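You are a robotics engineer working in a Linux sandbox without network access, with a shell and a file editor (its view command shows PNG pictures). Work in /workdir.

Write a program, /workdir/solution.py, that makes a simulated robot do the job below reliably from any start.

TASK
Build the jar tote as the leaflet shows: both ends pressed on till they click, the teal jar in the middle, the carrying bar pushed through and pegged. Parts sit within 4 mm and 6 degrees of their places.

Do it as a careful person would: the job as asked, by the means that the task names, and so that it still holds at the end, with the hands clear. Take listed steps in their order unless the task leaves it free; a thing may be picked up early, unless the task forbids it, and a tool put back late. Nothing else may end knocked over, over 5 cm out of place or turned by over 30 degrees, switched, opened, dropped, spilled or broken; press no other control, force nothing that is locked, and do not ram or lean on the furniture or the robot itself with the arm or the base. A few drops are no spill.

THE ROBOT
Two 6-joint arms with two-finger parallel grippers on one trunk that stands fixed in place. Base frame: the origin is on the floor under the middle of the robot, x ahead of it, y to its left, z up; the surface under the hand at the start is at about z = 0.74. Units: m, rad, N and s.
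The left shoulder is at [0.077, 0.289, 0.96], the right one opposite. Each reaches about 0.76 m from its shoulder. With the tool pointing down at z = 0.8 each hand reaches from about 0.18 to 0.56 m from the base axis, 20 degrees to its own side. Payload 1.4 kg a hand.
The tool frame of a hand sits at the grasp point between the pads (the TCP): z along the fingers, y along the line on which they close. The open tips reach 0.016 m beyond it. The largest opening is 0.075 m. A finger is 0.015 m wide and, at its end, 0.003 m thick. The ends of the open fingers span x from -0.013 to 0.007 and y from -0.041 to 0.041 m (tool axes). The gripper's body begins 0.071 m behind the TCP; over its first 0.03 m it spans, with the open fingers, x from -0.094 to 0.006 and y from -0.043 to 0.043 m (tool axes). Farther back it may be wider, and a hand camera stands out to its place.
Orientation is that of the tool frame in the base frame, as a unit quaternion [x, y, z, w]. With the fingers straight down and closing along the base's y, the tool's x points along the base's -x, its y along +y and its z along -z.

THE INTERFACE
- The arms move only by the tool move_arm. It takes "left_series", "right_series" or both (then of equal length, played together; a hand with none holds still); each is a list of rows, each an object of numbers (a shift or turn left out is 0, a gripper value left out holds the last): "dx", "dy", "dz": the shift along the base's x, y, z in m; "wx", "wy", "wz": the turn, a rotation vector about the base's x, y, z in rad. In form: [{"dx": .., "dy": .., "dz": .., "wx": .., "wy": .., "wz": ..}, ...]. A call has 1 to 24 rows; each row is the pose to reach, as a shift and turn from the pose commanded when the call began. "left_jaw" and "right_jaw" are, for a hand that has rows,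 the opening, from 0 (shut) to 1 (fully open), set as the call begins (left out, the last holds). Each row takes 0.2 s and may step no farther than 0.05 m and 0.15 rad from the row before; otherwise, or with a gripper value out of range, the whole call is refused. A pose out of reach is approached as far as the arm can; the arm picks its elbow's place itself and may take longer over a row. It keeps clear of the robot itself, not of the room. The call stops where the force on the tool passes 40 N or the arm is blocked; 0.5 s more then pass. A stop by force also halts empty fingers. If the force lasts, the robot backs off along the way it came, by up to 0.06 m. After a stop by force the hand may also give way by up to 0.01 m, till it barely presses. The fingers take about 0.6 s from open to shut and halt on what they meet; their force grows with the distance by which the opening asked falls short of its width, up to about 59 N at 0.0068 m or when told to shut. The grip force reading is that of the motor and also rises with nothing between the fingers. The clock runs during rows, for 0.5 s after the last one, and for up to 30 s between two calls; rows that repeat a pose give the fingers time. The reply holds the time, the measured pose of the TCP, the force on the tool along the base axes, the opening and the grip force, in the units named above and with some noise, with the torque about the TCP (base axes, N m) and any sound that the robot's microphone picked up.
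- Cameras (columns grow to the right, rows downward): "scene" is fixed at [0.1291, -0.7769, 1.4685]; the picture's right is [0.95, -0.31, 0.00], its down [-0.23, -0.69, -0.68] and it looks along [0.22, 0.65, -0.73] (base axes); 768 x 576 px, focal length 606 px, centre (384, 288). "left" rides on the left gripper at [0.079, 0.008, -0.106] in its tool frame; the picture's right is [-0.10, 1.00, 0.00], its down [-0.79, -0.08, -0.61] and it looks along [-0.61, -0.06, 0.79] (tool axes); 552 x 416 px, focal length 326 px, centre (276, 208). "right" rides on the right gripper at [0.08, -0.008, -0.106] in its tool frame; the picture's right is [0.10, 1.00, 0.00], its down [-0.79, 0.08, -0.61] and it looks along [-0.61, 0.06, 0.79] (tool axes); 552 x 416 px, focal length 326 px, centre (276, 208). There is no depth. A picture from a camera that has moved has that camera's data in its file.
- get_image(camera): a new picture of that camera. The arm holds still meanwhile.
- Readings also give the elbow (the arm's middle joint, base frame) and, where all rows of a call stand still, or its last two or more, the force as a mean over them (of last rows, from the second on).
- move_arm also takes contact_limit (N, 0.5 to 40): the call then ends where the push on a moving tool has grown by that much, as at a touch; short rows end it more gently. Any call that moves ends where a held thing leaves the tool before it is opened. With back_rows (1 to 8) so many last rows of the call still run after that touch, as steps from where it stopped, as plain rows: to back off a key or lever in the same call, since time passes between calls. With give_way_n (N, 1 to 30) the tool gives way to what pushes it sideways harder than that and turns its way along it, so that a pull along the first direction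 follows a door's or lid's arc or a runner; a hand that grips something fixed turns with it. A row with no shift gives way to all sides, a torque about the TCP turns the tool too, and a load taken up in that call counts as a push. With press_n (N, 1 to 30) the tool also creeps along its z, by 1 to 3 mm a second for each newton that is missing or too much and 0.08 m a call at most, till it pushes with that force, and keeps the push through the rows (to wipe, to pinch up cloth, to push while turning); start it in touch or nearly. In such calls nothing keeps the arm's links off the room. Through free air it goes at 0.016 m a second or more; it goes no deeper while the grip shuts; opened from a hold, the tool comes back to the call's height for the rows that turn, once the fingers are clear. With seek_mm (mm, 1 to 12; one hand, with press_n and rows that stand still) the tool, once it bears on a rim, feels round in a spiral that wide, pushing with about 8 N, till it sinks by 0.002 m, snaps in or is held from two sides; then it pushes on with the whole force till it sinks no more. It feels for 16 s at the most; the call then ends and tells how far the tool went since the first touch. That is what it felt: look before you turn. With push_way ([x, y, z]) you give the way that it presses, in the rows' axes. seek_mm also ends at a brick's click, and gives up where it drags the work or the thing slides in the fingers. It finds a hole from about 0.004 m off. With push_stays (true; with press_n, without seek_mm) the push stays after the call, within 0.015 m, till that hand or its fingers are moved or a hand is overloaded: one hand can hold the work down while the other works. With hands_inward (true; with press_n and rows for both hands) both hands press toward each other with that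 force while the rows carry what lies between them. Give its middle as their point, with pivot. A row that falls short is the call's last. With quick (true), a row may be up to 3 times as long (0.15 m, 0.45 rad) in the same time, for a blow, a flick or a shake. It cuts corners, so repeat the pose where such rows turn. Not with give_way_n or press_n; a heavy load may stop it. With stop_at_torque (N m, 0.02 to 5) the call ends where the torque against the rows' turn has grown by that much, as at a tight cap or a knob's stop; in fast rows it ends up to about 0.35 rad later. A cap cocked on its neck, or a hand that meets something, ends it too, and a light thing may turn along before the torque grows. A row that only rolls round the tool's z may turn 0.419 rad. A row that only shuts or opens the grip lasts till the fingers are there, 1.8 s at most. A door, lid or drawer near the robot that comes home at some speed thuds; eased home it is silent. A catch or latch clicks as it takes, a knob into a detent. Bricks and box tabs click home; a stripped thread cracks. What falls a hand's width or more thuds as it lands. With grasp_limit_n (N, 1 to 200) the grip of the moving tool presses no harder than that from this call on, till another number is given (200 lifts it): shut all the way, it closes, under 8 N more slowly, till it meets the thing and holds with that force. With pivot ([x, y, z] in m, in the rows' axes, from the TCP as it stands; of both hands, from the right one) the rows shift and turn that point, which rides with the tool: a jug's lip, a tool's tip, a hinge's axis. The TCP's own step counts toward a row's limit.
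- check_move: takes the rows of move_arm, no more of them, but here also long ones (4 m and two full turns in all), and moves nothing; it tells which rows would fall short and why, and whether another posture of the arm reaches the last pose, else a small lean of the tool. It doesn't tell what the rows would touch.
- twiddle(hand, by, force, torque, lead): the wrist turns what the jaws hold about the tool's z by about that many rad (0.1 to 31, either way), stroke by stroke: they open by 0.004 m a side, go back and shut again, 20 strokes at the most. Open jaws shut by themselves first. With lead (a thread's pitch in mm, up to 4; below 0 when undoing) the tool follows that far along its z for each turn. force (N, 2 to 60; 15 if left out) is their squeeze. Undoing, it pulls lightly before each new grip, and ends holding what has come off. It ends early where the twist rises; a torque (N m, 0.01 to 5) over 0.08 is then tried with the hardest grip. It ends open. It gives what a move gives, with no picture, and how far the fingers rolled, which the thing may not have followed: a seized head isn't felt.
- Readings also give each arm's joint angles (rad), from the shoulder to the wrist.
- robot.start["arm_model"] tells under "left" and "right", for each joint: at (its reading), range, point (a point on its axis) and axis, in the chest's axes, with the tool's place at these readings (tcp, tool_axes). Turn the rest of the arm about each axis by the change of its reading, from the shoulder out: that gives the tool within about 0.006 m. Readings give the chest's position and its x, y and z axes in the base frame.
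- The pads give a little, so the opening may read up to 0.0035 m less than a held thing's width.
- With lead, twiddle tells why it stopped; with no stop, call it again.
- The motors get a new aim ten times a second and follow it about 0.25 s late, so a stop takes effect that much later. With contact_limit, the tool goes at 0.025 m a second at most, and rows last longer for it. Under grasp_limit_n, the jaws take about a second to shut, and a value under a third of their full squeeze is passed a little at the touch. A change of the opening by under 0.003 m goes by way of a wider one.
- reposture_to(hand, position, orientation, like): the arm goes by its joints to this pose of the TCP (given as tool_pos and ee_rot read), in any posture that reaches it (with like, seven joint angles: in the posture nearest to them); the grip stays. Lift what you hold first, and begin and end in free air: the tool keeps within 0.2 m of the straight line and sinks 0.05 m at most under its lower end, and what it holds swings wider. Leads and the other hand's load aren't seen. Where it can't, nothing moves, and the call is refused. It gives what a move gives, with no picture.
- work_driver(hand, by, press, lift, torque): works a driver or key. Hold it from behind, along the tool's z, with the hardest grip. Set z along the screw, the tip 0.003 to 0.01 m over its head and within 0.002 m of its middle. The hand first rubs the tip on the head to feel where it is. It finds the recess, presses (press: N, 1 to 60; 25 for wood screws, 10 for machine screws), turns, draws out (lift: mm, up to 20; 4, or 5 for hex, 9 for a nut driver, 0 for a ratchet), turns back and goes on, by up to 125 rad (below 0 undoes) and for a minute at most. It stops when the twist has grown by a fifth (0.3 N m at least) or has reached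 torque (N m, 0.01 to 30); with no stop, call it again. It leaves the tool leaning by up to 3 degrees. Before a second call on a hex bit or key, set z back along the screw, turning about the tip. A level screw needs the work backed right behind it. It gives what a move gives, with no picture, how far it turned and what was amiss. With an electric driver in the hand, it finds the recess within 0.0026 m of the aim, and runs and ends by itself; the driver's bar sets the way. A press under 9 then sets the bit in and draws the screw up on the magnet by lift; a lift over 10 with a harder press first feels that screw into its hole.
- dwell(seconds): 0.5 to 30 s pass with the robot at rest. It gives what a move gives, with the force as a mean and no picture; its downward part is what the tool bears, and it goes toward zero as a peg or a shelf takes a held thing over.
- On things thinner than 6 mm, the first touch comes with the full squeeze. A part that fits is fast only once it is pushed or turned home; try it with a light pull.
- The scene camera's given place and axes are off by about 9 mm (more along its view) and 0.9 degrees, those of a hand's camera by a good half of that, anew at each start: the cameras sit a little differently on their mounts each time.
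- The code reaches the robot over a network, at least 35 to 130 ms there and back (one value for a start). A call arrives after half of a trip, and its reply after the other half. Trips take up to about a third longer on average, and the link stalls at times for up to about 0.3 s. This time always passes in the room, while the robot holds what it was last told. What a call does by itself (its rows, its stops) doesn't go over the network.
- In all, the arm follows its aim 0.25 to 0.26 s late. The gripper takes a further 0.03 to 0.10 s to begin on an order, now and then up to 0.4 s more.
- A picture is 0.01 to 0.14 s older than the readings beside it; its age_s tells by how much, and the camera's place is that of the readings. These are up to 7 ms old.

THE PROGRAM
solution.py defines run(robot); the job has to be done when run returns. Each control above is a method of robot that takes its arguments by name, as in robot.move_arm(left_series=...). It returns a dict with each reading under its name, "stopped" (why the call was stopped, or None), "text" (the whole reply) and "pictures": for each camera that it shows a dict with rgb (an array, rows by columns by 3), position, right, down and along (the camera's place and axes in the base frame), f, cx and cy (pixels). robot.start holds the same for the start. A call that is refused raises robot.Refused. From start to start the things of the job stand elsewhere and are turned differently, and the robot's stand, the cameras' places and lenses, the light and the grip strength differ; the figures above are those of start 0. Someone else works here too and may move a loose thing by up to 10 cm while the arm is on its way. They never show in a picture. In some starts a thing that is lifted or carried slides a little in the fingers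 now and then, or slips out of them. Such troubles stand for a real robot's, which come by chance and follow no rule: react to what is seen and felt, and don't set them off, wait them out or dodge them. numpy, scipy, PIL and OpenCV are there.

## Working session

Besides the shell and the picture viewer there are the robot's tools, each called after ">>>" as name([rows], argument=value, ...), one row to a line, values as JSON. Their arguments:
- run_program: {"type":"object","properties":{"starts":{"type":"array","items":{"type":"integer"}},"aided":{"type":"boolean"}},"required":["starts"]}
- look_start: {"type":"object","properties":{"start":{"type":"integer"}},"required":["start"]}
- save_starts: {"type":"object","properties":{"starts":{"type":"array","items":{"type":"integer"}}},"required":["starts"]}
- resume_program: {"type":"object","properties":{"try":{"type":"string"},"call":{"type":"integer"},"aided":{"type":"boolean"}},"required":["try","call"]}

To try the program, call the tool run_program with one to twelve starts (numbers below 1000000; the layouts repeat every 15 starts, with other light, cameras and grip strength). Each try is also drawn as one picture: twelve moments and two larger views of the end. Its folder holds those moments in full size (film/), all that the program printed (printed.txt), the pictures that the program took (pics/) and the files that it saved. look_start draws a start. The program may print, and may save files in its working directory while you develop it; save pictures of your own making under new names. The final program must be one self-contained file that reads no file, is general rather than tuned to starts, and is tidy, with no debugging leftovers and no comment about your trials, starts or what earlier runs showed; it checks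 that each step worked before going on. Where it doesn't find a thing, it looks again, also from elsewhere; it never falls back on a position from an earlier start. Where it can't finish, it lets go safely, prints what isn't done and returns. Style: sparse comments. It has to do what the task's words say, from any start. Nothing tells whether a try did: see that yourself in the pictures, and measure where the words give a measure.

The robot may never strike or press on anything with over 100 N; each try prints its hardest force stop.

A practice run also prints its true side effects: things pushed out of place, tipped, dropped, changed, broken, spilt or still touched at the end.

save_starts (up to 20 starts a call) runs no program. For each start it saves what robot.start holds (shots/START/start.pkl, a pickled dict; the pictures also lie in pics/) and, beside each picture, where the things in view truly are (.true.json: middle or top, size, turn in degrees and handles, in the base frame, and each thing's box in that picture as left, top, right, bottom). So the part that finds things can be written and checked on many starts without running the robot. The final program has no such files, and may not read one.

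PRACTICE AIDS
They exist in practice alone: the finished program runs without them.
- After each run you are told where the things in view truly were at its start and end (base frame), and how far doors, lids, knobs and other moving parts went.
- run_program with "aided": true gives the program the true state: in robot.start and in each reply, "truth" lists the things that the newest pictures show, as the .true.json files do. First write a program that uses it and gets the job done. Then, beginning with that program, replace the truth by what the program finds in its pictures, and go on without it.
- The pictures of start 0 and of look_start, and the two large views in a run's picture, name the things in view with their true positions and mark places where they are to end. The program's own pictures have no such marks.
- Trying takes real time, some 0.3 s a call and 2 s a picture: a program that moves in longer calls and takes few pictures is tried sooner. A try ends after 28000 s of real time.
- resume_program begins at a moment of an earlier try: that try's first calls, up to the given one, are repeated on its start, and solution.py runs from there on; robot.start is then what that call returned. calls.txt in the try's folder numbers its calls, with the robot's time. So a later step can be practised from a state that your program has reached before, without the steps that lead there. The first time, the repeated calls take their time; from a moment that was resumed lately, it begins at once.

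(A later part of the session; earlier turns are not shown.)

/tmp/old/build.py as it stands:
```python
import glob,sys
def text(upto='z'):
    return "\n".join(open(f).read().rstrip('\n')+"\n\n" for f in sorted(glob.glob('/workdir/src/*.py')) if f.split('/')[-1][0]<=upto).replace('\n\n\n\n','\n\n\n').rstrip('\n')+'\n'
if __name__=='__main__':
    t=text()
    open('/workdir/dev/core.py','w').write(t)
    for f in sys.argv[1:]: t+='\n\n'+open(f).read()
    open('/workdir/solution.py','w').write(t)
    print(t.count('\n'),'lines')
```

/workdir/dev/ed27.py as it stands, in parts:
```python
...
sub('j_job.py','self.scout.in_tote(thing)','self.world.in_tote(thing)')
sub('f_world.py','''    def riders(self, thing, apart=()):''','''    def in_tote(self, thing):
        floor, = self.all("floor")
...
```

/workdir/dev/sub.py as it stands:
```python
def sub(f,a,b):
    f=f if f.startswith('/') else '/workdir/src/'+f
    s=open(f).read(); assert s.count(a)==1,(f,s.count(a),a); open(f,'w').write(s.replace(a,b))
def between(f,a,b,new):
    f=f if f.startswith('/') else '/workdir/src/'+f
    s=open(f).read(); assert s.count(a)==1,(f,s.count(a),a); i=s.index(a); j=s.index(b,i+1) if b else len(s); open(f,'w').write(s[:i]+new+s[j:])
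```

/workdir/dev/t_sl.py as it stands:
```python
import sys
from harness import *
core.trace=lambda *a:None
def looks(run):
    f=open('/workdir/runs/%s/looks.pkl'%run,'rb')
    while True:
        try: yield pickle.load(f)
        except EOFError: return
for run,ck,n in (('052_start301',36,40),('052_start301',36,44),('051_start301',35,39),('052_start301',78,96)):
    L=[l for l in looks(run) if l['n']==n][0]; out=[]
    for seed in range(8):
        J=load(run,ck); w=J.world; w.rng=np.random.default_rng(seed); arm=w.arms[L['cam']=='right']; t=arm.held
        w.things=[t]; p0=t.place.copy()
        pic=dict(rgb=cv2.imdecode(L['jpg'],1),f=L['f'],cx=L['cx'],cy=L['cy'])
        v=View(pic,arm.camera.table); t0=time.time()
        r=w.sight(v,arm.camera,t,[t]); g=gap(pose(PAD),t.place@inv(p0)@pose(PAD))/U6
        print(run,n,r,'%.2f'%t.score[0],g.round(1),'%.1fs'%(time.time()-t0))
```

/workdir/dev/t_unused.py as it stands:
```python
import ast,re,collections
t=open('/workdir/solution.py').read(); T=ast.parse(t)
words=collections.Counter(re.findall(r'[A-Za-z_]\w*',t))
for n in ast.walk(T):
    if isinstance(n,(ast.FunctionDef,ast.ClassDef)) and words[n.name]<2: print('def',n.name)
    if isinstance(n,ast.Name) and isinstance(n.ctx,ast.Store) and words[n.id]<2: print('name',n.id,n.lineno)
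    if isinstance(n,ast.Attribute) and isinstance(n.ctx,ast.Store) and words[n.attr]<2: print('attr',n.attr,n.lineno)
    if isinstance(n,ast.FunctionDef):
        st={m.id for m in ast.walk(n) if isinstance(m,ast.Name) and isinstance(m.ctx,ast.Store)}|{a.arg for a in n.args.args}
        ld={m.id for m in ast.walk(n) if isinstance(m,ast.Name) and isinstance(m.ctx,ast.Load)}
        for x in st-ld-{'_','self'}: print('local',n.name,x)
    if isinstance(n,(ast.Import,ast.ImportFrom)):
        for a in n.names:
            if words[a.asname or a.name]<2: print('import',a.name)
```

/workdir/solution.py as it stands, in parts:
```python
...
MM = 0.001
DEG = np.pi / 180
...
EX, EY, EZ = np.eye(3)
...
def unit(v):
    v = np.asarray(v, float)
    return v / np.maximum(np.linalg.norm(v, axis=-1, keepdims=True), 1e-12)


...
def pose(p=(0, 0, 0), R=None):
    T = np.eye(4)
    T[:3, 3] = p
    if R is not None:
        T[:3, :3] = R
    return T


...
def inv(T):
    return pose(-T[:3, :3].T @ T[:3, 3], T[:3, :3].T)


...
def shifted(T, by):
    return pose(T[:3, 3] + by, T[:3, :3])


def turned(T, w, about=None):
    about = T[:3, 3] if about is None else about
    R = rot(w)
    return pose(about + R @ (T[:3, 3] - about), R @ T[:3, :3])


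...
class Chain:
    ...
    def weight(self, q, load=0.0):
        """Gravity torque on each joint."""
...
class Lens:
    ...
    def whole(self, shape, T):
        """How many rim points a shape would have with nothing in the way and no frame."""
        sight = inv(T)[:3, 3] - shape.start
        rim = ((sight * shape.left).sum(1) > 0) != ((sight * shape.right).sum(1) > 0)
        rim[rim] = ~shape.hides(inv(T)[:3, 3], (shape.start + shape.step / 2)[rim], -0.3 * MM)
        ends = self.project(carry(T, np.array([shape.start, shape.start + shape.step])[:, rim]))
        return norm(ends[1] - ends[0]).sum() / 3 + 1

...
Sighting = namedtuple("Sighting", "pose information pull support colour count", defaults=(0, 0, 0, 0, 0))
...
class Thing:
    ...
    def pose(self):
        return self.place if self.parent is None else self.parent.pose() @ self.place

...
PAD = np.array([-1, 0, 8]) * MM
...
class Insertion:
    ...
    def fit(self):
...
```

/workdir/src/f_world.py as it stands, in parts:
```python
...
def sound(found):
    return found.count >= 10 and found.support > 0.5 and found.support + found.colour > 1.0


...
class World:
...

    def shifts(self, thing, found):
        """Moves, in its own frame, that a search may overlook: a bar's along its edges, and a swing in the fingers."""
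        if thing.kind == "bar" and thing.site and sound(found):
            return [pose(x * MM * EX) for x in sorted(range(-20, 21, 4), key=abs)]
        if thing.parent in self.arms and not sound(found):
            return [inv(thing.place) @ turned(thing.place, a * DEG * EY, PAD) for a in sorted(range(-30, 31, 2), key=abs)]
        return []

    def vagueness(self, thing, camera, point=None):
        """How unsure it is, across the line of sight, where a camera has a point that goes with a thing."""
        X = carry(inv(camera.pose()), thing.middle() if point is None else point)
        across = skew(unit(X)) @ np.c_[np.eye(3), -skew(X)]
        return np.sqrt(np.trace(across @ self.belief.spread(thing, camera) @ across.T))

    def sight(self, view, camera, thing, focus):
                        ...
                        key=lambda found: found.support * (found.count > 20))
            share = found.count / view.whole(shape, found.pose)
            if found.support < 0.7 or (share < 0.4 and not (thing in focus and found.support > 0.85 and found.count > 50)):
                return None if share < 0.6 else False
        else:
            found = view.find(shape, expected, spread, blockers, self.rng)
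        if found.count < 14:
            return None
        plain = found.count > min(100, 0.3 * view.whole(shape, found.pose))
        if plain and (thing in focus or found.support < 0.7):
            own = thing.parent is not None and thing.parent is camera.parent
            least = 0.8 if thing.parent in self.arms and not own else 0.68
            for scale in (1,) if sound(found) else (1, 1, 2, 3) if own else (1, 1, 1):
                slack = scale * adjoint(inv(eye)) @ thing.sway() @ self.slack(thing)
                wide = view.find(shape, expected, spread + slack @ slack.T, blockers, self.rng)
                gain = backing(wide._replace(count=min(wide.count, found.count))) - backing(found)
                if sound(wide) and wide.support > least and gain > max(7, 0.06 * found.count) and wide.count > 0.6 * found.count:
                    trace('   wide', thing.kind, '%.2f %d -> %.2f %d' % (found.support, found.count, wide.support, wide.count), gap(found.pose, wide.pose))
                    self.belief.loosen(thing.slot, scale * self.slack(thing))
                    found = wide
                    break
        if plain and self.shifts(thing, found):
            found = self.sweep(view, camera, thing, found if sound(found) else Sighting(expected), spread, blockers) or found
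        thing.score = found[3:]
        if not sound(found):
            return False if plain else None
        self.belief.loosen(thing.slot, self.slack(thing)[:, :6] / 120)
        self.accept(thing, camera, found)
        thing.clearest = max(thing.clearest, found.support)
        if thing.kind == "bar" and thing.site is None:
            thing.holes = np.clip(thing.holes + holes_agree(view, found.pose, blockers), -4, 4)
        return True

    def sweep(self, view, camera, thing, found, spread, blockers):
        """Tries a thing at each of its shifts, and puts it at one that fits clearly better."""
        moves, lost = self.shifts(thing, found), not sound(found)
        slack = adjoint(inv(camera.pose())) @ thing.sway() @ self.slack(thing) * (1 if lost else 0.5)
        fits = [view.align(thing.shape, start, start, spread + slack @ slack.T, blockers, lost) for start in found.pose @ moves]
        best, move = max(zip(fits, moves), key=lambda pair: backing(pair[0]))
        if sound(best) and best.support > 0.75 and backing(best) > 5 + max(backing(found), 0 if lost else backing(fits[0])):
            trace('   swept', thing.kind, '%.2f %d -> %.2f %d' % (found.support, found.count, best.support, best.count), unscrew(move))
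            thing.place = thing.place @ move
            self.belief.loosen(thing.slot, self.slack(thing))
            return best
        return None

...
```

```bash
cd /workdir/dev; . ./env.sh; cat env.sh; cat build.py; timeout 500 python t_sl.py
```

```text
export OMP_NUM_THREADS=1 OPENBLAS_NUM_THREADS=1 MALLOC_MMAP_THRESHOLD_=1000000000 MALLOC_TRIM_THRESHOLD_=2000000000
export PYTHONPATH=/workdir/dev:$PYTHONPATH
"build.py: dev core; build.py final: self-contained solution.py without the dev-only statements"
import glob,sys,ast
def text():
    return "\n".join(open(f).read().rstrip('\n')+"\n\n" for f in sorted(glob.glob('/workdir/src/*.py'))).replace('\n\n\n\n','\n\n\n').rstrip('\n')+'\n'
def strip(t):
    lines=t.split('\n'); kill=set()
    for n in ast.walk(ast.parse(t)):
        dev=isinstance(n,ast.Expr) and isinstance(n.value,ast.Call) and ast.unparse(n.value.func) in ('trace','self.tell')
        dev|=isinstance(n,ast.Assign) and ast.unparse(n.targets[0])=='thing.score'
        if dev: kill|=set(range(n.lineno-1,n.end_lineno))
        if isinstance(n,ast.FunctionDef) and n.name in ('trace','tell'): kill|=set(range(n.lineno-1,n.end_lineno+(2 if n.name=='trace' else 1)))
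    out='\n'.join(l.rstrip() for i,l in enumerate(lines) if i not in kill); ast.parse(out); return out
if __name__=='__main__':
    t=text()
    open('/workdir/dev/core.py','w').write(t)
    if sys.argv[1:]:
        t=strip(t)+'\n\n'+open('/workdir/dev/footer.py').read(); open('/workdir/solution.py','w').write(t)
    else: open('/workdir/solution.py','w').write(open('/workdir/dev/x_main.py').read())
    print(t.count('\n'),'lines')
052_start301 40 True 0.69 [ 11.5   0.1  10.4   0.9 -10.3  -0.3] 0.1s
052_start301 40 True 0.69 [ 11.4   0.1  10.5   0.8 -10.3  -0.3] 0.1s
052_start301 40 True 0.70 [11.7  0.1 10.5  0.7 -9.2 -0.5] 0.2s
052_start301 40 True 0.79 [12.2 -0.  11.5  0.4 -3.   0.1] 0.1s
052_start301 40 True 0.69 [ 11.5   0.1  10.4   0.6 -10.   -0.6] 0.1s
052_start301 40 True 0.69 [ 11.5   0.1  10.4   0.7 -10.1  -0.6] 0.1s
052_start301 40 True 0.80 [12.1 -0.  11.6  0.4 -3.   0.1] 0.1s
052_start301 40 True 0.69 [11.9  0.  10.8  0.9 -7.9  0.4] 0.2s
052_start301 44 False 0.21 [-0. -0. -0.  0.  0.  0.] 1.0s
052_start301 44 False 0.21 [-0. -0. -0.  0.  0.  0.] 1.0s
052_start301 44 False 0.21 [-0. -0. -0.  0.  0.  0.] 1.0s
052_start301 44 False 0.21 [-0. -0. -0.  0.  0.  0.] 0.7s
052_start301 44 False 0.21 [-0. -0. -0.  0.  0.  0.] 0.8s
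052_start301 44 False 0.21 [-0. -0. -0.  0.  0.  0.] 0.8s
052_start301 44 False 0.21 [-0. -0. -0.  0.  0.  0.] 0.8s
052_start301 44 False 0.21 [-0. -0. -0.  0.  0.  0.] 0.8s
051_start301 39 True 0.96 [ 2.8  0.   3.5 -0.1 -4.2 -0.1] 0.1s
051_start301 39 True 0.96 [ 2.8  0.   3.5 -0.1 -4.1 -0.1] 0.1s
051_start301 39 True 0.96 [ 2.8  0.   3.5 -0.1 -4.2 -0.1] 0.1s
051_start301 39 True 0.96 [ 2.8  0.   3.5 -0.1 -4.1 -0.1] 0.1s
051_start301 39 True 0.96 [ 2.8  0.   3.6 -0.1 -4.1 -0.1] 0.1s
051_start301 39 True 0.95 [ 2.8  0.   3.5 -0.1 -4.1 -0.1] 0.1s
051_start301 39 True 0.95 [ 2.8  0.   3.5 -0.1 -4.2 -0.1] 0.1s
051_start301 39 True 0.96 [ 2.8  0.   3.5 -0.1 -4.2 -0.1] 0.1s
052_start301 96 False 0.32 [ 0. -0.  0.  0.  0.  0.] 0.7s
052_start301 96 False 0.32 [ 0. -0.  0.  0.  0.  0.] 0.9s
052_start301 96 False 0.32 [ 0. -0.  0.  0.  0.  0.] 0.8s
052_start301 96 False 0.32 [ 0. -0.  0.  0.  0.  0.] 0.8s
052_start301 96 False 0.32 [ 0. -0.  0.  0.  0.  0.] 0.9s
052_start301 96 False 0.32 [ 0. -0.  0.  0.  0.  0.] 0.9s
052_start301 96 False 0.32 [ 0. -0.  0.  0.  0.  0.] 0.9s
052_start301 96 False 0.32 [ 0. -0.  0.  0.  0.  0.] 0.8s
```

```bash
cd /workdir/dev; . ./env.sh; cat looks.py | head -30; python looks.py 052_start301 552 40 44 96; sed -n 1,330p ../src/d_view.py
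```

```text
"looks.py run size n1 n2 ... : overlays of logged looks; n:x,y,half crops"
from dv import *
import sys,glob
def load_looks(run):
    f=open(f'/workdir/runs/{run}/looks.pkl','rb'); L={}
    while True:
        try: r=pickle.load(f); L[r['n']]=r
        except Exception: return L
def pic(r): return dict(rgb=cv2.imdecode(r['jpg'],1),f=r['f'],cx=r['cx'],cy=r['cy'])
def blockers(r,i): return ([(SHAPES[t[0]],t[2],.0007) for j,t in enumerate(r['things']) if j!=i]+[(s,T,.001) for o,T in r['arms'] for s in (fingers(round(o/MM)),PALM)],r['balls'])
def render(r,s=2,plain=False,before=False):
    p=pic(r); v=Lens(p); col={'+':(0,255,255),'-':(0,0,255),'?':(255,0,255),' ':(255,255,0)}
    items=[] if plain else [(SHAPES[t[0]],t[1] if before else t[2],blockers(r,i),col[t[3]]) for i,t in enumerate(r['things'])]
    return draw(p['rgb'],v,items,s,r['cam']!='scene')
if __name__=='__main__':
    L=load_looks(sys.argv[1]); size=int(sys.argv[2]); ims=[]
    for a in sys.argv[3:] or [str(n) for n in L]:
        plain='p' in a; before='b' in a; a=a.replace('p','').replace('b',''); n=int(a.split(':')[0]); r=L[n]
        if ':' in a:
            x,y,h=map(float,a.split(':')[1].split(',')); s=max(2,int(size/(2*h*552))); im=render(r,s,plain,before); H,W=im.shape[:2]
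            im=cv2.getRectSubPix(im,(int(2*h*W),int(1.5*h*W)),(x*W,y*H))
        else: im=render(r,1 if size<500 else 2,plain,before)
        im=cv2.resize(im,(size,size*3//4),interpolation=cv2.INTER_AREA).copy(); cv2.putText(im,f"{n} {r['cam']}",(4,14),0,.45,(0,255,255),1); ims.append(im)
    k=max(1,min(len(ims),1700//size))
    while len(ims)%k: ims.append(ims[0]*0)
    cv2.imwrite('/workdir/dev/m1.png',np.vstack([np.hstack(ims[i:i+k]) for i in range(0,len(ims),k)]))
# ---------------------------------------------------------------- pictures

# Log colours are mixed into a magenta-green tone, a blue-orange tone and a brightness.
TONES = np.array([[1, -1.75, 0.75], [-0.75, -0.25, 1], [0, 1, 0]], np.float32)
# Each paint's tones against the table's, then how far they stray.
PAINTS = np.array([(0, 0, -0.1, 0.07, 0.09, 1.6), (0.37, -0.35, -0.6, 0.11, 0.22, 1.0),
                   (0.2, -0.43, -0.1, 0.09, 0.22, 1.1), (0.22, -0.03, 0.4, 0.12, 0.2, 0.9),
                   (0.24, 0, -0.1, 0.1, 0.17, 0.9), (-0.35, 0.45, -0.4, 0.2, 0.25, 1.2),
                   (0.26, 0.08, -0.9, 0.1, 0.17, 0.8)], np.float32)
# Being too dark counts less against a paint than being too bright.
SHADOW = 0.6
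GRID = np.dstack(np.meshgrid(np.arange(0.2, 0.9, 0.01), np.arange(-0.7, 0.75, 0.01), TABLE))


def likeness(tones, paint):
    miss = (tones - PAINTS[paint, :3]) / PAINTS[paint, 3:]
    shade = np.maximum(miss[..., 2], -SHADOW * miss[..., 2])
    return 1 / (1 + (miss[..., 0] ** 2 + miss[..., 1] ** 2 + shade ** 2) ** 3)


def camera_pose(picture):
    axes = np.c_[picture["right"], picture["down"], picture["along"]]
    return pose(picture["position"], Rotation.from_matrix(axes).as_matrix())


class Lens:
    """Sees shapes, given in the camera's frame, past the solids and balls that stand in the way."""

    def __init__(self, picture):
        self.f = picture["f"]
        self.centre = np.array([picture["cx"], picture["cy"]]) - 0.5
        self.size = np.array(picture["rgb"].shape[1::-1])

    def project(self, X):
        return X[..., :2] * (self.f / np.maximum(X[..., 2:], 1e-3)) + self.centre

    def rays(self, u):
        return np.c_[(u - self.centre) / self.f, np.ones(len(u))]

    def frames(self, X, border=4):
        u = self.project(X)
        return (X[..., 2] > 0.03) & (u > border).all(-1) & (u < self.size - 1 - border).all(-1)

    def sees(self, X, blockers):
        solids, balls = blockers
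        seen = self.frames(X)
        for shape, T, grow in solids:
            if seen.any():
                back = inv(T)
                seen[seen] = ~shape.hides(back[:3, 3], carry(back, X[seen]), grow)
        if len(balls) and seen.any():
            depth = norm(X[seen])[:, None]
            along = np.clip(X[seen] / depth @ balls[:, :3].T, 0, depth)
            closest = along ** 2 - 2 * along * (X[seen] / depth @ balls[:, :3].T) + norm(balls[:, :3]) ** 2
            seen[seen] = (closest > balls[:, 3] ** 2).all(1)
        return seen

    def outline(self, shape, T, blockers, spacing=3.0):
        """Points along the visible edges, with the way that leads outward in the picture."""
        sight = inv(T)[:3, 3] - shape.start
        left, right = (sight * shape.left).sum(1) > 0, (sight * shape.right).sum(1) > 0
        a, d = carry(T, shape.start), shape.step @ T[:3, :3].T
        shown = ((left != right) | (shape.sharp & left)) & self.frames(a + d / 2, -30)
        length = np.minimum(norm(self.project(a + d) - self.project(a)), 80) * shown
        count = np.diff(np.floor(np.cumsum(np.r_[0, length]) / spacing)).astype(int)
        edge = np.repeat(np.arange(len(count)), count)
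        share = (np.arange(len(edge)) - np.repeat(np.cumsum(count) - count, count) + 0.5) / count[edge]
        points = shape.start[edge] + share[:, None] * shape.step[edge]
        seen = self.sees(carry(T, points), (blockers[0] + [(shape, T, -0.3 * MM)], blockers[1]))
        edge, points = edge[seen], points[seen]
        across, rim, bevel = unit(np.cross(a[edge], d[edge])), (left != right)[edge], shape.bevel[edge]
        outward = shape.left[edge] + shape.right[edge]
        across *= np.where((across @ T[:3, :3] * outward).sum(1) < 0, -1, 1)[:, None]
        bulge = np.where(rim[:, None], across @ T[:3, :3], unit(outward))
        points += bevel[:, None] * (bulge - outward)
        return Outline(points, unit(across[:, :2]), shape.paint[edge], rim, shape.group[edge], bevel)

    def whole(self, shape, T):
        """How many rim points a shape would have with nothing in the way and no frame."""
        sight = inv(T)[:3, 3] - shape.start
        rim = ((sight * shape.left).sum(1) > 0) != ((sight * shape.right).sum(1) > 0)
        rim[rim] = ~shape.hides(inv(T)[:3, 3], (shape.start + shape.step / 2)[rim], -0.3 * MM)
        ends = self.project(carry(T, np.array([shape.start, shape.start + shape.step])[:, rim]))
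        return norm(ends[1] - ends[0]).sum() / 3 + 1

    def slopes(self, outline, T):
        """How far each point moves along its normal, in pixels, for a twist of the shape."""
        X = carry(T, outline.points)
        way = np.c_[outline.normal, -(outline.normal * X[:, :2]).sum(1) / X[:, 2]] * self.f / X[:, 2:]
        return np.c_[way, np.cross(X, way)]

    def trust(self, outline, T):
        """One over each point's variance; the points of one edge share part of their error."""
        vague = 0.08 * MM + outline.bevel * np.where(outline.rim, 0.05, 0.5)
        shared = np.hypot(0.15, vague * self.f / carry(T, outline.points)[:, 2])
        crowd = np.bincount(outline.group)[outline.group]
        return np.where(outline.rim, 1, 0.4) / (0.4 ** 2 + crowd * shared ** 2)

    def evidence(self, outline, T, shares, misses=0):
        """The information on the shape's twist, and the pull on it. Light and blur may swell the whole rim a little."""
        slopes, trust = np.c_[self.slopes(outline, T), outline.rim], self.trust(outline, T)
        information, pull = slopes.T * (trust * shares) @ slopes, slopes.T @ (trust * misses)
        swell = np.hypot(0.25, 0.05 * MM * self.f / carry(T, outline.points)[:, 2].mean())
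        lever = information[:6, 6] / (information[6, 6] + swell ** -2)
        return information[:6, :6] - np.outer(lever, information[6, :6]), pull[:6] - lever * pull[6]


Outline = namedtuple("Outline", "points normal paint rim group bevel")
Sighting = namedtuple("Sighting", "pose information pull support colour count", defaults=(0, 0, 0, 0, 0))


def tones_of(rgb):
    return cv2.transform(cv2.log(rgb + 8), TONES)


def table_tone(picture):
    """The tones of the table, which is the greenest wide thing in the middle of the work area."""
    lens, X = Lens(picture), carry(inv(camera_pose(picture)), GRID[35:105, 4:36])
    columns, rows = lens.project(X[lens.frames(X)]).astype(int).T
    tones = tones_of(cv2.blur(picture["rgb"].astype(np.float32), (3, 3)))[rows, columns]
    return np.median(tones[tones[:, 0] < np.percentile(tones[:, 0], 15) + 0.07], 0)


class View(Lens):
    def __init__(self, picture, table):
        super().__init__(picture)
        self.rgb = cv2.GaussianBlur(picture["rgb"].astype(np.float32), (0, 0), 0.6)
        self.tones = tones_of(self.rgb) - table
        sample = self.tones[::4, ::4].reshape(-1, 3)
        green = (abs(sample) < (0.07, 0.12, 1)).all(1)
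        if green.mean() > 0.1:
            self.tones -= np.clip(np.median(sample[green], 0), (-0.03, -0.03, -0.3), (0.03, 0.03, 0.3))
        self.covered = np.zeros(self.size[::-1], np.uint8)
        self.maps = {}

    def sample(self, image, u):
        flat_u = u.reshape(len(u), -1, 2).astype(np.float32)
        found = cv2.remap(image, flat_u, None, cv2.INTER_LINEAR, borderMode=cv2.BORDER_REPLICATE)
        return found.reshape(u.shape[:-1] + image.shape[2:])

    def silhouette(self, solids, balls=np.zeros((0, 4)), margin=2):
        mask = np.zeros(self.size[::-1], np.uint8)
        for shape, T, _ in solids:
            for points, _ in shape.lumps:
                X = carry(T, points)
                if X[:, 2].min() > 0.015:
                    cv2.fillConvexPoly(mask, cv2.convexHull(self.project(X).astype(np.int32)), 1)
        for ball in balls[balls[:, 2] > 1.2 * balls[:, 3]]:
            radius = self.f * ball[3] * norm(ball[:3]) / ball[2] ** 2
            cv2.circle(mask, tuple(int(c) for c in self.project(ball[:3])), int(radius), 1, -1)
        return cv2.dilate(mask, np.ones((2 * margin + 1, 2 * margin + 1)))

    def paint_map(self, paint, blur):
        """Half-size map of a paint; what the robot covers, and the frame, count as undecided."""
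        if (paint, blur) not in self.maps:
            if blur:
                found = cv2.GaussianBlur(self.paint_map(paint, 0), (0, 0), blur / 2)
            else:
                found = np.where(self.covered[::2, ::2], np.float32(0.3), likeness(self.tones[::2, ::2], paint))
            found[[0, -1]] = found[:, [0, -1]] = 0.3
            self.maps[paint, blur] = found
        return self.maps[paint, blur]

    def painted(self, u, paints, blur):
        """How well each pixel place shows the paint of its column."""
        shown = np.zeros(u.shape[:2], np.float32)
        for paint in np.unique(paints):
            shown[:, paints == paint] = self.sample(self.paint_map(paint, blur), u[:, paints == paint] / 2)
        return shown

    def faces(self, shape, T, blockers, most=250):
        X = carry(T, shape.dots)
        front = np.nonzero((shape.normals @ T[:3, :3].T * X).sum(1) < -0.2 * norm(X))[0]
        front = front[self.frames(X[front])][:most]
        return front[self.sees(X[front], (blockers[0] + [(shape, T, -0.3 * MM)], blockers[1]))]

    def search(self, shape, T, spread, blockers, rng):
        """The pose within the spread that best fills the shape with its paints and no more."""
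        root = np.linalg.cholesky(spread + 1e-12 * np.eye(6))
        mean, scatter, first = np.zeros(6), 1.5 * np.eye(6), T
        for blur, tries in ((8, 600), (8, 250), (4, 200), (4, 200), (2, 150), (2, 150), (1, 150)):
            if blur != 1 and tries != 250:
                outline, faces = self.outline(shape, T, blockers, 5), self.faces(shape, T, blockers, 60)
                rim = rng.permutation(np.nonzero(outline.rim)[0])[:90]
                if len(rim) < 6 or len(faces) < 3:
                    return T
                X = carry(first, np.r_[outline.points[rim], shape.dots[faces]])
                normal, paints = outline.normal[rim], outline.paint[rim]
            draws = mean + rng.standard_normal((tries, 6)) @ np.linalg.cholesky(scatter).T
            v, w = np.hsplit(draws @ root.T, 2)
            u = self.project(X @ Rotation.from_rotvec(w).as_matrix().transpose(0, 2, 1)
                             + (v + np.cross(w, v) / 2)[:, None])
            edge, off = u[:, :len(rim)], (1 + 0.6 * blur) * normal
            score = (self.painted(u[:, len(rim):], shape.dot_paint[faces], blur).mean(1) - 0.002 * (draws ** 2).sum(1)
                     + (self.painted(edge - off, paints, blur) - 1.5 * self.painted(edge + off, paints, blur)).mean(1))
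            best = draws[np.argsort(-score)[:16]]
            mean, scatter = best[:6].mean(0), 1.3 * np.cov(best.T) + 0.15 * scatter
            T = screw(root @ mean) @ first
        return T

    def edges(self, u, outline, reach):
        """The three likeliest edges along each point's normal: their offsets and weights."""
        offsets = np.arange(-reach - 2, reach + 2.1, 0.5)
        line = u[:, None] + offsets[:, None] * outline.normal[:, None]
        aside = outline.normal[:, None, ::-1] * (1, -1)
        profile = sum(self.sample(self.rgb, line + k * aside) for k in (-1, 0, 1)) / 3
        slope = norm(profile[:, 5:-3] - profile[:, 3:-5])
        contrast = slope / (profile[:, 4:-4].mean(2) + 40)
        alike = likeness(self.sample(self.tones, line), outline.paint[:, None])
        inner, outer = alike[:, :-8], alike[:, 8:]
        fitting = np.where(outline.rim[:, None], inner * (1 - 0.5 * outer), inner * outer)
        weight = np.clip((contrast - 0.015) / 0.06, 0, 1) * (0.25 + 0.75 * fitting)
        before, peak, after = slope[:, :-2], slope[:, 1:-1], slope[:, 2:]
        weight = weight[:, 1:-1] * (peak > before) * (peak >= after)
        exact = offsets[5:-5] + 0.25 * (before - after) / np.minimum(before - 2 * peak + after, -1e-6)
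        best = np.argsort(-weight, 1)[:, :3]
        return np.take_along_axis(exact, best, 1), np.take_along_axis(weight, best, 1)

    def align(self, shape, T, expected, spread, blockers, coarse=False):
        """Lays the shape's edges on the picture's, starting from T."""
        passes = (16, (8, 7, 6, 5, 4, 3)), (5, (2.5, 2, 1.5, 1.2, 1)), (2.5, (0.9, 0.7, 0.7, 0.6))
        for reach, widths in passes if coarse else passes[1:]:
            outline = self.outline(shape, T, blockers)
            if outline.rim.sum() < 8:
                return Sighting(T)
            u = self.project(carry(T, outline.points))
            offsets, weights = self.edges(u, outline, reach)
            for width in widths:
                misses = offsets - ((self.project(carry(T, outline.points)) - u) * outline.normal).sum(1)[:, None]
                odds = weights * np.exp(-0.5 * (misses / width) ** 2)
                share = odds / (odds.sum(1, keepdims=True) + 0.12) / (width ** 2 if reach > 5 else 1)
                information, pull = self.evidence(outline, T, share.sum(1), (share * misses).sum(1))
                step = np.linalg.solve(np.eye(6) + spread @ information, spread @ pull - unscrew(T @ inv(expected)))
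                T = screw(step) @ T
        faces = self.faces(shape, T, blockers)
        colour = 0.5
        if len(faces) > 5:
            paints = shape.dot_paint[faces]
            alike = likeness(self.sample(self.tones, self.project(carry(T, shape.dots[faces]))), paints)
            counts = np.bincount(paints)
            colour = np.exp(np.average(np.log((np.bincount(paints, alike) + 0.5) / (counts + 1)), weights=counts ** 0.5))
        support = share.sum(1)[outline.rim].mean() / 0.85
        return Sighting(T, information, pull - information @ step, support, colour, outline.rim.sum())

    def find(self, shape, expected, spread, blockers, rng, within=None):
        """The best fit within the spread; within says that it is known to so many pixels."""
        outline = self.outline(shape, expected, blockers, 8)
        if outline.rim.sum() < 4:
            return Sighting(expected)
        slopes = self.slopes(outline, expected)
        squares = slopes.T @ slopes / len(slopes)
        scope = spread if within is None else np.linalg.solve(np.eye(6) + spread @ squares / within ** 2, spread)
        found = self.align(shape, expected, expected, spread, blockers)
        if np.trace(squares @ scope) > 2 ** 2:
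            start = self.search(shape, expected, (scope + scope.T) / 2, blockers, rng)
            other = self.align(shape, start, expected, spread, blockers)
            if other.support + other.colour > found.support + found.colour and other.count > 0.5 * found.count:
                found = other
        return found

    def guesses(self, shape, rest, eye, seeds, rng):
        """Places on the table, best first, where a shape lying at rest would show as the seed pixels do."""
        upward = np.nonzero(shape.normals @ rest[2, :3] > -0.5)[0]
        kinds, counts = np.unique(shape.dot_paint[upward], return_counts=True)
        weights = counts ** 0.5 / (counts ** 0.5).sum()
        some = np.concatenate([upward[shape.dot_paint[upward] == paint][:int(56 * weight)]
                               for paint, weight in zip(kinds, weights)])
        dots, normals, paints = carry(rest, shape.dots[some]), shape.normals[some] @ rest[:3, :3].T, shape.dot_paint[some]
        groups = paints[:, None] == kinds
        corners = carry(rest, shape.corners)
        low, high = corners.min(0), corners.max(0)
        shares = np.linspace(low, high, 6)
        halo = np.array([(x, y, 0, way) for y, way in ((low[1], -1), (high[1], 1)) for x in shares[:, 0]]
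                        + [(x, y, way, 0) for x, way in ((low[0], -1), (high[0], 1)) for y in shares[1::3, 1]])
        outward = halo[:, 2:] @ (1, 1j)
        halo = halo[:, :2] @ (1, 1j) + 0.006 * outward
        back, overhead, half = inv(eye), eye[0, 3] + 1j * eye[1, 3], seeds[::2, ::2].astype(np.float32)

        def pixels(xy, z):
            return self.project(carry(back, np.dstack([xy.real, xy.imag, np.broadcast_to(TABLE + z, xy.shape)])))

        def showing(u, wanted, blur, otherwise):
            known = 1 - self.sample(half, u / 2)
            return self.painted(u, wanted, blur) * (1 - known) + otherwise * known

        def rate(at, yaw, blur, lenience):
            turn = np.exp(1j * yaw)[:, None]
            xy, ring = at[:, None] + turn * (dots[:, :2] @ (1, 1j)), at[:, None] + turn * halo
            facing = (((overhead - xy) * (turn * (normals[:, :2] @ (1, 1j))).conj()).real
                      + (eye[2, 3] - TABLE - dots[:, 2]) * normals[:, 2]) > 0.15 * abs(overhead - xy)
            behind = ((ring - overhead) * (turn * outward).conj()).real > 0
            shown = (showing(pixels(xy, dots[:, 2]), paints, blur, 0.25) * facing) @ groups
            inside = (((shown + 0.1) / (1.0 * facing @ groups + 0.3) + lenience) ** weights).prod(1) - lenience
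            around = showing(pixels(ring, min(high[2], 0.06) * behind), np.full(len(halo), GREEN), blur, 0.5)
            return inside * (0.4 + around.mean(1))

        at = yaw = np.zeros(0)
        for paint in np.unique(paints[dots[:, 2] < low[2] + 0.045]):
            odds = (self.paint_map(paint, 2) ** 2 * half).ravel().astype(float)
            if odds.sum() > 4:
                count = int((4000 if shape.radius > 0.05 else 1200) * np.mean(paints == paint))
                rows, columns = np.divmod(rng.choice(len(odds), count, p=odds / odds.sum()), half.shape[1])
                rays = self.rays(2.0 * np.c_[columns, rows]) @ eye[:3, :3].T
                dot, turn = rng.choice(dots[paints == paint], count), rng.uniform(-np.pi, np.pi, count)
                spot = overhead + rays[:, :2] @ (1, 1j) * (TABLE + dot[:, 2] - eye[2, 3]) / rays[:, 2]
                at, yaw = np.r_[at, spot - np.exp(1j * turn) * (dot[:, :2] @ (1, 1j))], np.r_[yaw, turn]
        if not len(at):
            return []
        for blur, step, most in ((4, 0.1, 24), (4, 0.06, 24), (2, 0.04, 12), (2, 0.02, 10), (2, 0, 10)):
            score, best = rate(at, yaw, blur, 2 * step), []
            while len(best) < most and score.max() > 0.12:
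                best.append(score.argmax())
                score[abs(at - at[best[-1]]) + 0.3 * shape.radius * abs(wrap(yaw - yaw[best[-1]], np.pi)) < 0.025] = 0
            if not best or not step:
                return [flat(at[i].real, at[i].imag, TABLE, yaw[i]) @ rest for i in best]
            jolt = rng.normal(size=(3, 50, len(best))) * step * (np.arange(50) > 0)[:, None]
            sizes = high - low + 0.04
            at = (at[best] + np.exp(1j * yaw[best]) * (jolt[0] * sizes[0] + 1j * jolt[1] * sizes[1])).ravel()
            yaw = (yaw[best] + jolt[2] * 0.08 / shape.radius).ravel()
```

View /workdir/dev/m1.png

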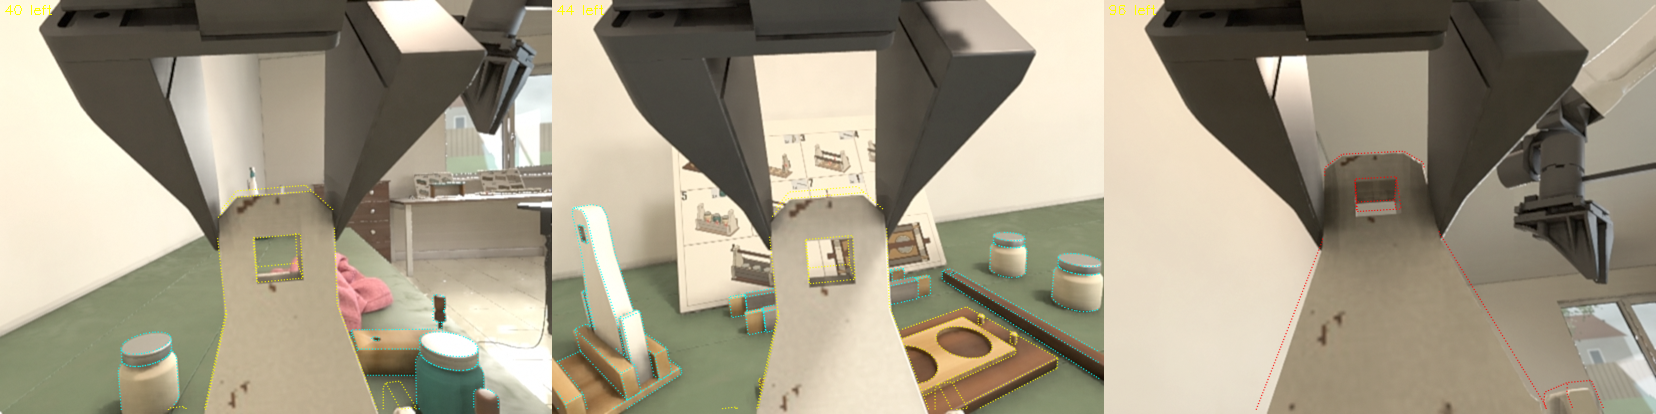

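```bash
cd /workdir/dev; . ./env.sh; cp -r ../src ../src_052; cat > ed28.py <<'EOF'
from sub import *
between('f_world.py','    def shifts(self, thing, found):','    def vagueness(self','''    def slips(self, thing):
        """Moves in the fingers, in a thing's own frame: swings about the pads, and slides under its weight."""
        down = unit(thing.parent.pose()[2, :3] * (-1, 0, -1))
        swings = [turned(thing.place, angle * DEG * EY, PAD) for angle in sorted(range(-30, 31, 2), key=abs)]
        return inv(thing.place) @ (swings + [shifted(thing.place, far * MM * down) for far in range(2, 25, 2)])

''')
sub('f_world.py','''        plain = found.count > min(100, 0.3 * view.whole(shape, found.pose))
''','''        plain = found.count > min(100, 0.3 * view.whole(shape, found.pose))
        slipped = thing.parent in self.arms and not sound(found)
''')
sub('f_world.py','''        if plain and self.shifts(thing, found):
            found = self.sweep(view, camera, thing, found if sound(found) else Sighting(expected), spread, blockers) or found
''','''        if plain and sound(found) and thing.kind == "bar" and thing.site:
            found = self.sweep(view, camera, thing, found, spread, blockers, False) or found
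        elif plain and slipped and not (sound(found) and found.support > 0.85):
            found = self.sweep(view, camera, thing, found._replace(pose=expected), spread, blockers, True) or found
''')
sub('f_world.py','''    def sweep(self, view, camera, thing, found, spread, blockers):
        """Tries a thing at each of its shifts, and puts it at one that fits clearly better."""
        moves, lost = self.shifts(thing, found), not sound(found)
''','''    def sweep(self, view, camera, thing, found, spread, blockers, lost):
        """Tries moves that a search may overlook, a lost thing's slips or else shifts along its edges, for a better fit."""
        moves = self.slips(thing) if lost else [pose(x * MM * EX) for x in sorted(range(-20, 21, 4), key=abs)]
''')
EOF
cat sub.py; python ed28.py && python build.py && cp ../final_045.py ../solution.py && grep -n "def slips" -A8 ../src/f_world.py && timeout 500 python t_sl.py
```

```text
def sub(f,a,b):
    f=f if f.startswith('/') else '/workdir/src/'+f
    s=open(f).read(); assert s.count(a)==1,(f,s.count(a),a); open(f,'w').write(s.replace(a,b))
def between(f,a,b,new):
    f=f if f.startswith('/') else '/workdir/src/'+f
    s=open(f).read(); assert s.count(a)==1,(f,s.count(a),a); i=s.index(a); j=s.index(b,i+1) if b else len(s); open(f,'w').write(s[:i]+new+s[j:])
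2768 lines
151:    def slips(self, thing):
152-        """Moves in the fingers, in a thing's own frame: swings about the pads, and slides under its weight."""
153-        down = unit(thing.parent.pose()[2, :3] * (-1, 0, -1))
154-        swings = [turned(thing.place, angle * DEG * EY, PAD) for angle in sorted(range(-30, 31, 2), key=abs)]
155-        return inv(thing.place) @ (swings + [shifted(thing.place, far * MM * down) for far in range(2, 25, 2)])
156-
157-    def vagueness(self, thing, camera, point=None):
158-        """How unsure it is, across the line of sight, where a camera has a point that goes with a thing."""
159-        X = carry(inv(camera.pose()), thing.middle() if point is None else point)
052_start301 40 True 0.97 [12.6 -0.  11.9  0.3  0.4  0.1] 0.8s
052_start301 40 True 0.97 [12.6 -0.  11.9  0.3  0.4  0.1] 1.0s
052_start301 40 True 0.97 [12.6 -0.  11.9  0.3  0.4  0.1] 1.1s
052_start301 40 True 0.97 [12.6 -0.  11.9  0.3  0.4  0.1] 0.7s
052_start301 40 True 0.97 [12.6 -0.  11.9  0.3  0.4  0.1] 0.7s
052_start301 40 True 0.97 [12.6 -0.  11.9  0.3  0.4  0.1] 0.7s
052_start301 40 True 0.97 [12.6 -0.  11.9  0.3  0.4  0.1] 0.7s
052_start301 40 True 0.97 [12.6 -0.  11.9  0.3  0.4  0.1] 0.8s
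052_start301 44 True 0.94 [14.1  0.  12.  -0.3  0.1 -0.1] 1.1s
052_start301 44 True 0.94 [14.1  0.  12.  -0.3  0.1 -0.1] 1.1s
052_start301 44 True 0.94 [14.1  0.  12.  -0.3  0.1 -0.1] 0.9s
052_start301 44 True 0.94 [14.1  0.  12.  -0.3  0.1 -0.1] 1.0s
052_start301 44 True 0.94 [14.1  0.  12.  -0.3  0.1 -0.1] 1.1s
052_start301 44 True 0.94 [14.1  0.  12.  -0.3  0.1 -0.1] 1.2s
052_start301 44 True 0.94 [14.1  0.  12.  -0.3  0.1 -0.1] 1.1s
052_start301 44 True 0.94 [14.1  0.  12.  -0.3  0.1 -0.1] 1.0s
051_start301 39 True 0.96 [ 2.8  0.   3.5 -0.1 -4.2 -0.1] 0.1s
051_start301 39 True 0.96 [ 2.8  0.   3.5 -0.1 -4.1 -0.1] 0.1s
051_start301 39 True 0.96 [ 2.8  0.   3.5 -0.1 -4.2 -0.1] 0.1s
051_start301 39 True 0.96 [ 2.8  0.   3.5 -0.1 -4.1 -0.1] 0.1s
051_start301 39 True 0.96 [ 2.8  0.   3.6 -0.1 -4.1 -0.1] 0.1s
051_start301 39 True 0.95 [ 2.8  0.   3.5 -0.1 -4.1 -0.1] 0.1s
051_start301 39 True 0.95 [ 2.8  0.   3.5 -0.1 -4.2 -0.1] 0.1s
051_start301 39 True 0.96 [ 2.8  0.   3.5 -0.1 -4.2 -0.1] 0.1s
052_start301 96 False 0.32 [ 0. -0.  0.  0.  0.  0.] 1.1s
052_start301 96 False 0.32 [ 0. -0.  0.  0.  0.  0.] 1.1s
052_start301 96 False 0.32 [ 0. -0.  0.  0.  0.  0.] 1.2s
052_start301 96 False 0.32 [ 0. -0.  0.  0.  0.  0.] 1.1s
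052_start301 96 False 0.32 [ 0. -0.  0.  0.  0.  0.] 1.1s
052_start301 96 False 0.32 [ 0. -0.  0.  0.  0.  0.] 1.1s
052_start301 96 False 0.32 [ 0. -0.  0.  0.  0.  0.] 1.1s
052_start301 96 False 0.32 [ 0. -0.  0.  0.  0.  0.] 1.1s
```

```bash
cd /workdir/dev; . ./env.sh; echo '{}' > plan.json; python build.py final; cd ..; python dev/t_unused.py; awk 'length>130' solution.py; grep -n "trace\|print(\|open(\|truth\|pickle" solution.py; cp solution.py final_053.py; cp -r src src_053; head -20 solution.py; tail -22 solution.py
```

```text
2742 lines
704:        if np.trace(squares @ scope) > 2 ** 2:
1258:        return np.sqrt(np.trace(across @ self.belief.spread(thing, camera) @ across.T))
2710:                print(f"Setback: {trouble}.")
2718:                print(f"Setback: {trouble}.")
2742:    print("Not done: " + ", ".join(undone) if undone else "The tote is built.")
"""Builds the jar tote: ends, slats, jars, carrying bar and pegs, each steered by the cameras."""
import functools
import itertools
from collections import namedtuple
from contextlib import suppress

import cv2
import numpy as np
from scipy.sparse.csgraph import dijkstra
from scipy.spatial import ConvexHull, KDTree
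from scipy.spatial.distance import cdist
from scipy.spatial.transform import Rotation

MM = 0.001
DEG = np.pi / 180
TABLE = 0.74
HANDS = ("left", "right")
EX, EY, EZ = np.eye(3)


        if arm.held and arm.held.site:
            insertion = Insertion(self.fitter, arm, arm.held.site)
            self.fitter.glide(arm, insertion.tool(np.eye(4)), 0.005, free=False)
            insertion.let_go()
        elif arm.held:
            self.fitter.regrasp(arm, [])
        self.world.park(arm)

    def undone(self):
        if not self.world.all("floor"):
            return ["floor"]
        names = [site.name for step in self.open_steps() for site in step[:2 if step[0].kind == "slat" else 1]]
        names += ["peg"] * 2 * any("bar" in name for name in names)
        return names + [part.site.name for part in self.world.things
                        if part.site and part.kind != "bar" and not part.site.holds(part, 4 * MM)]


def run(robot):
    job = Job(robot)
    job.work()
    undone = job.undone()
    print("Not done: " + ", ".join(undone) if undone else "The tote is built.")
```

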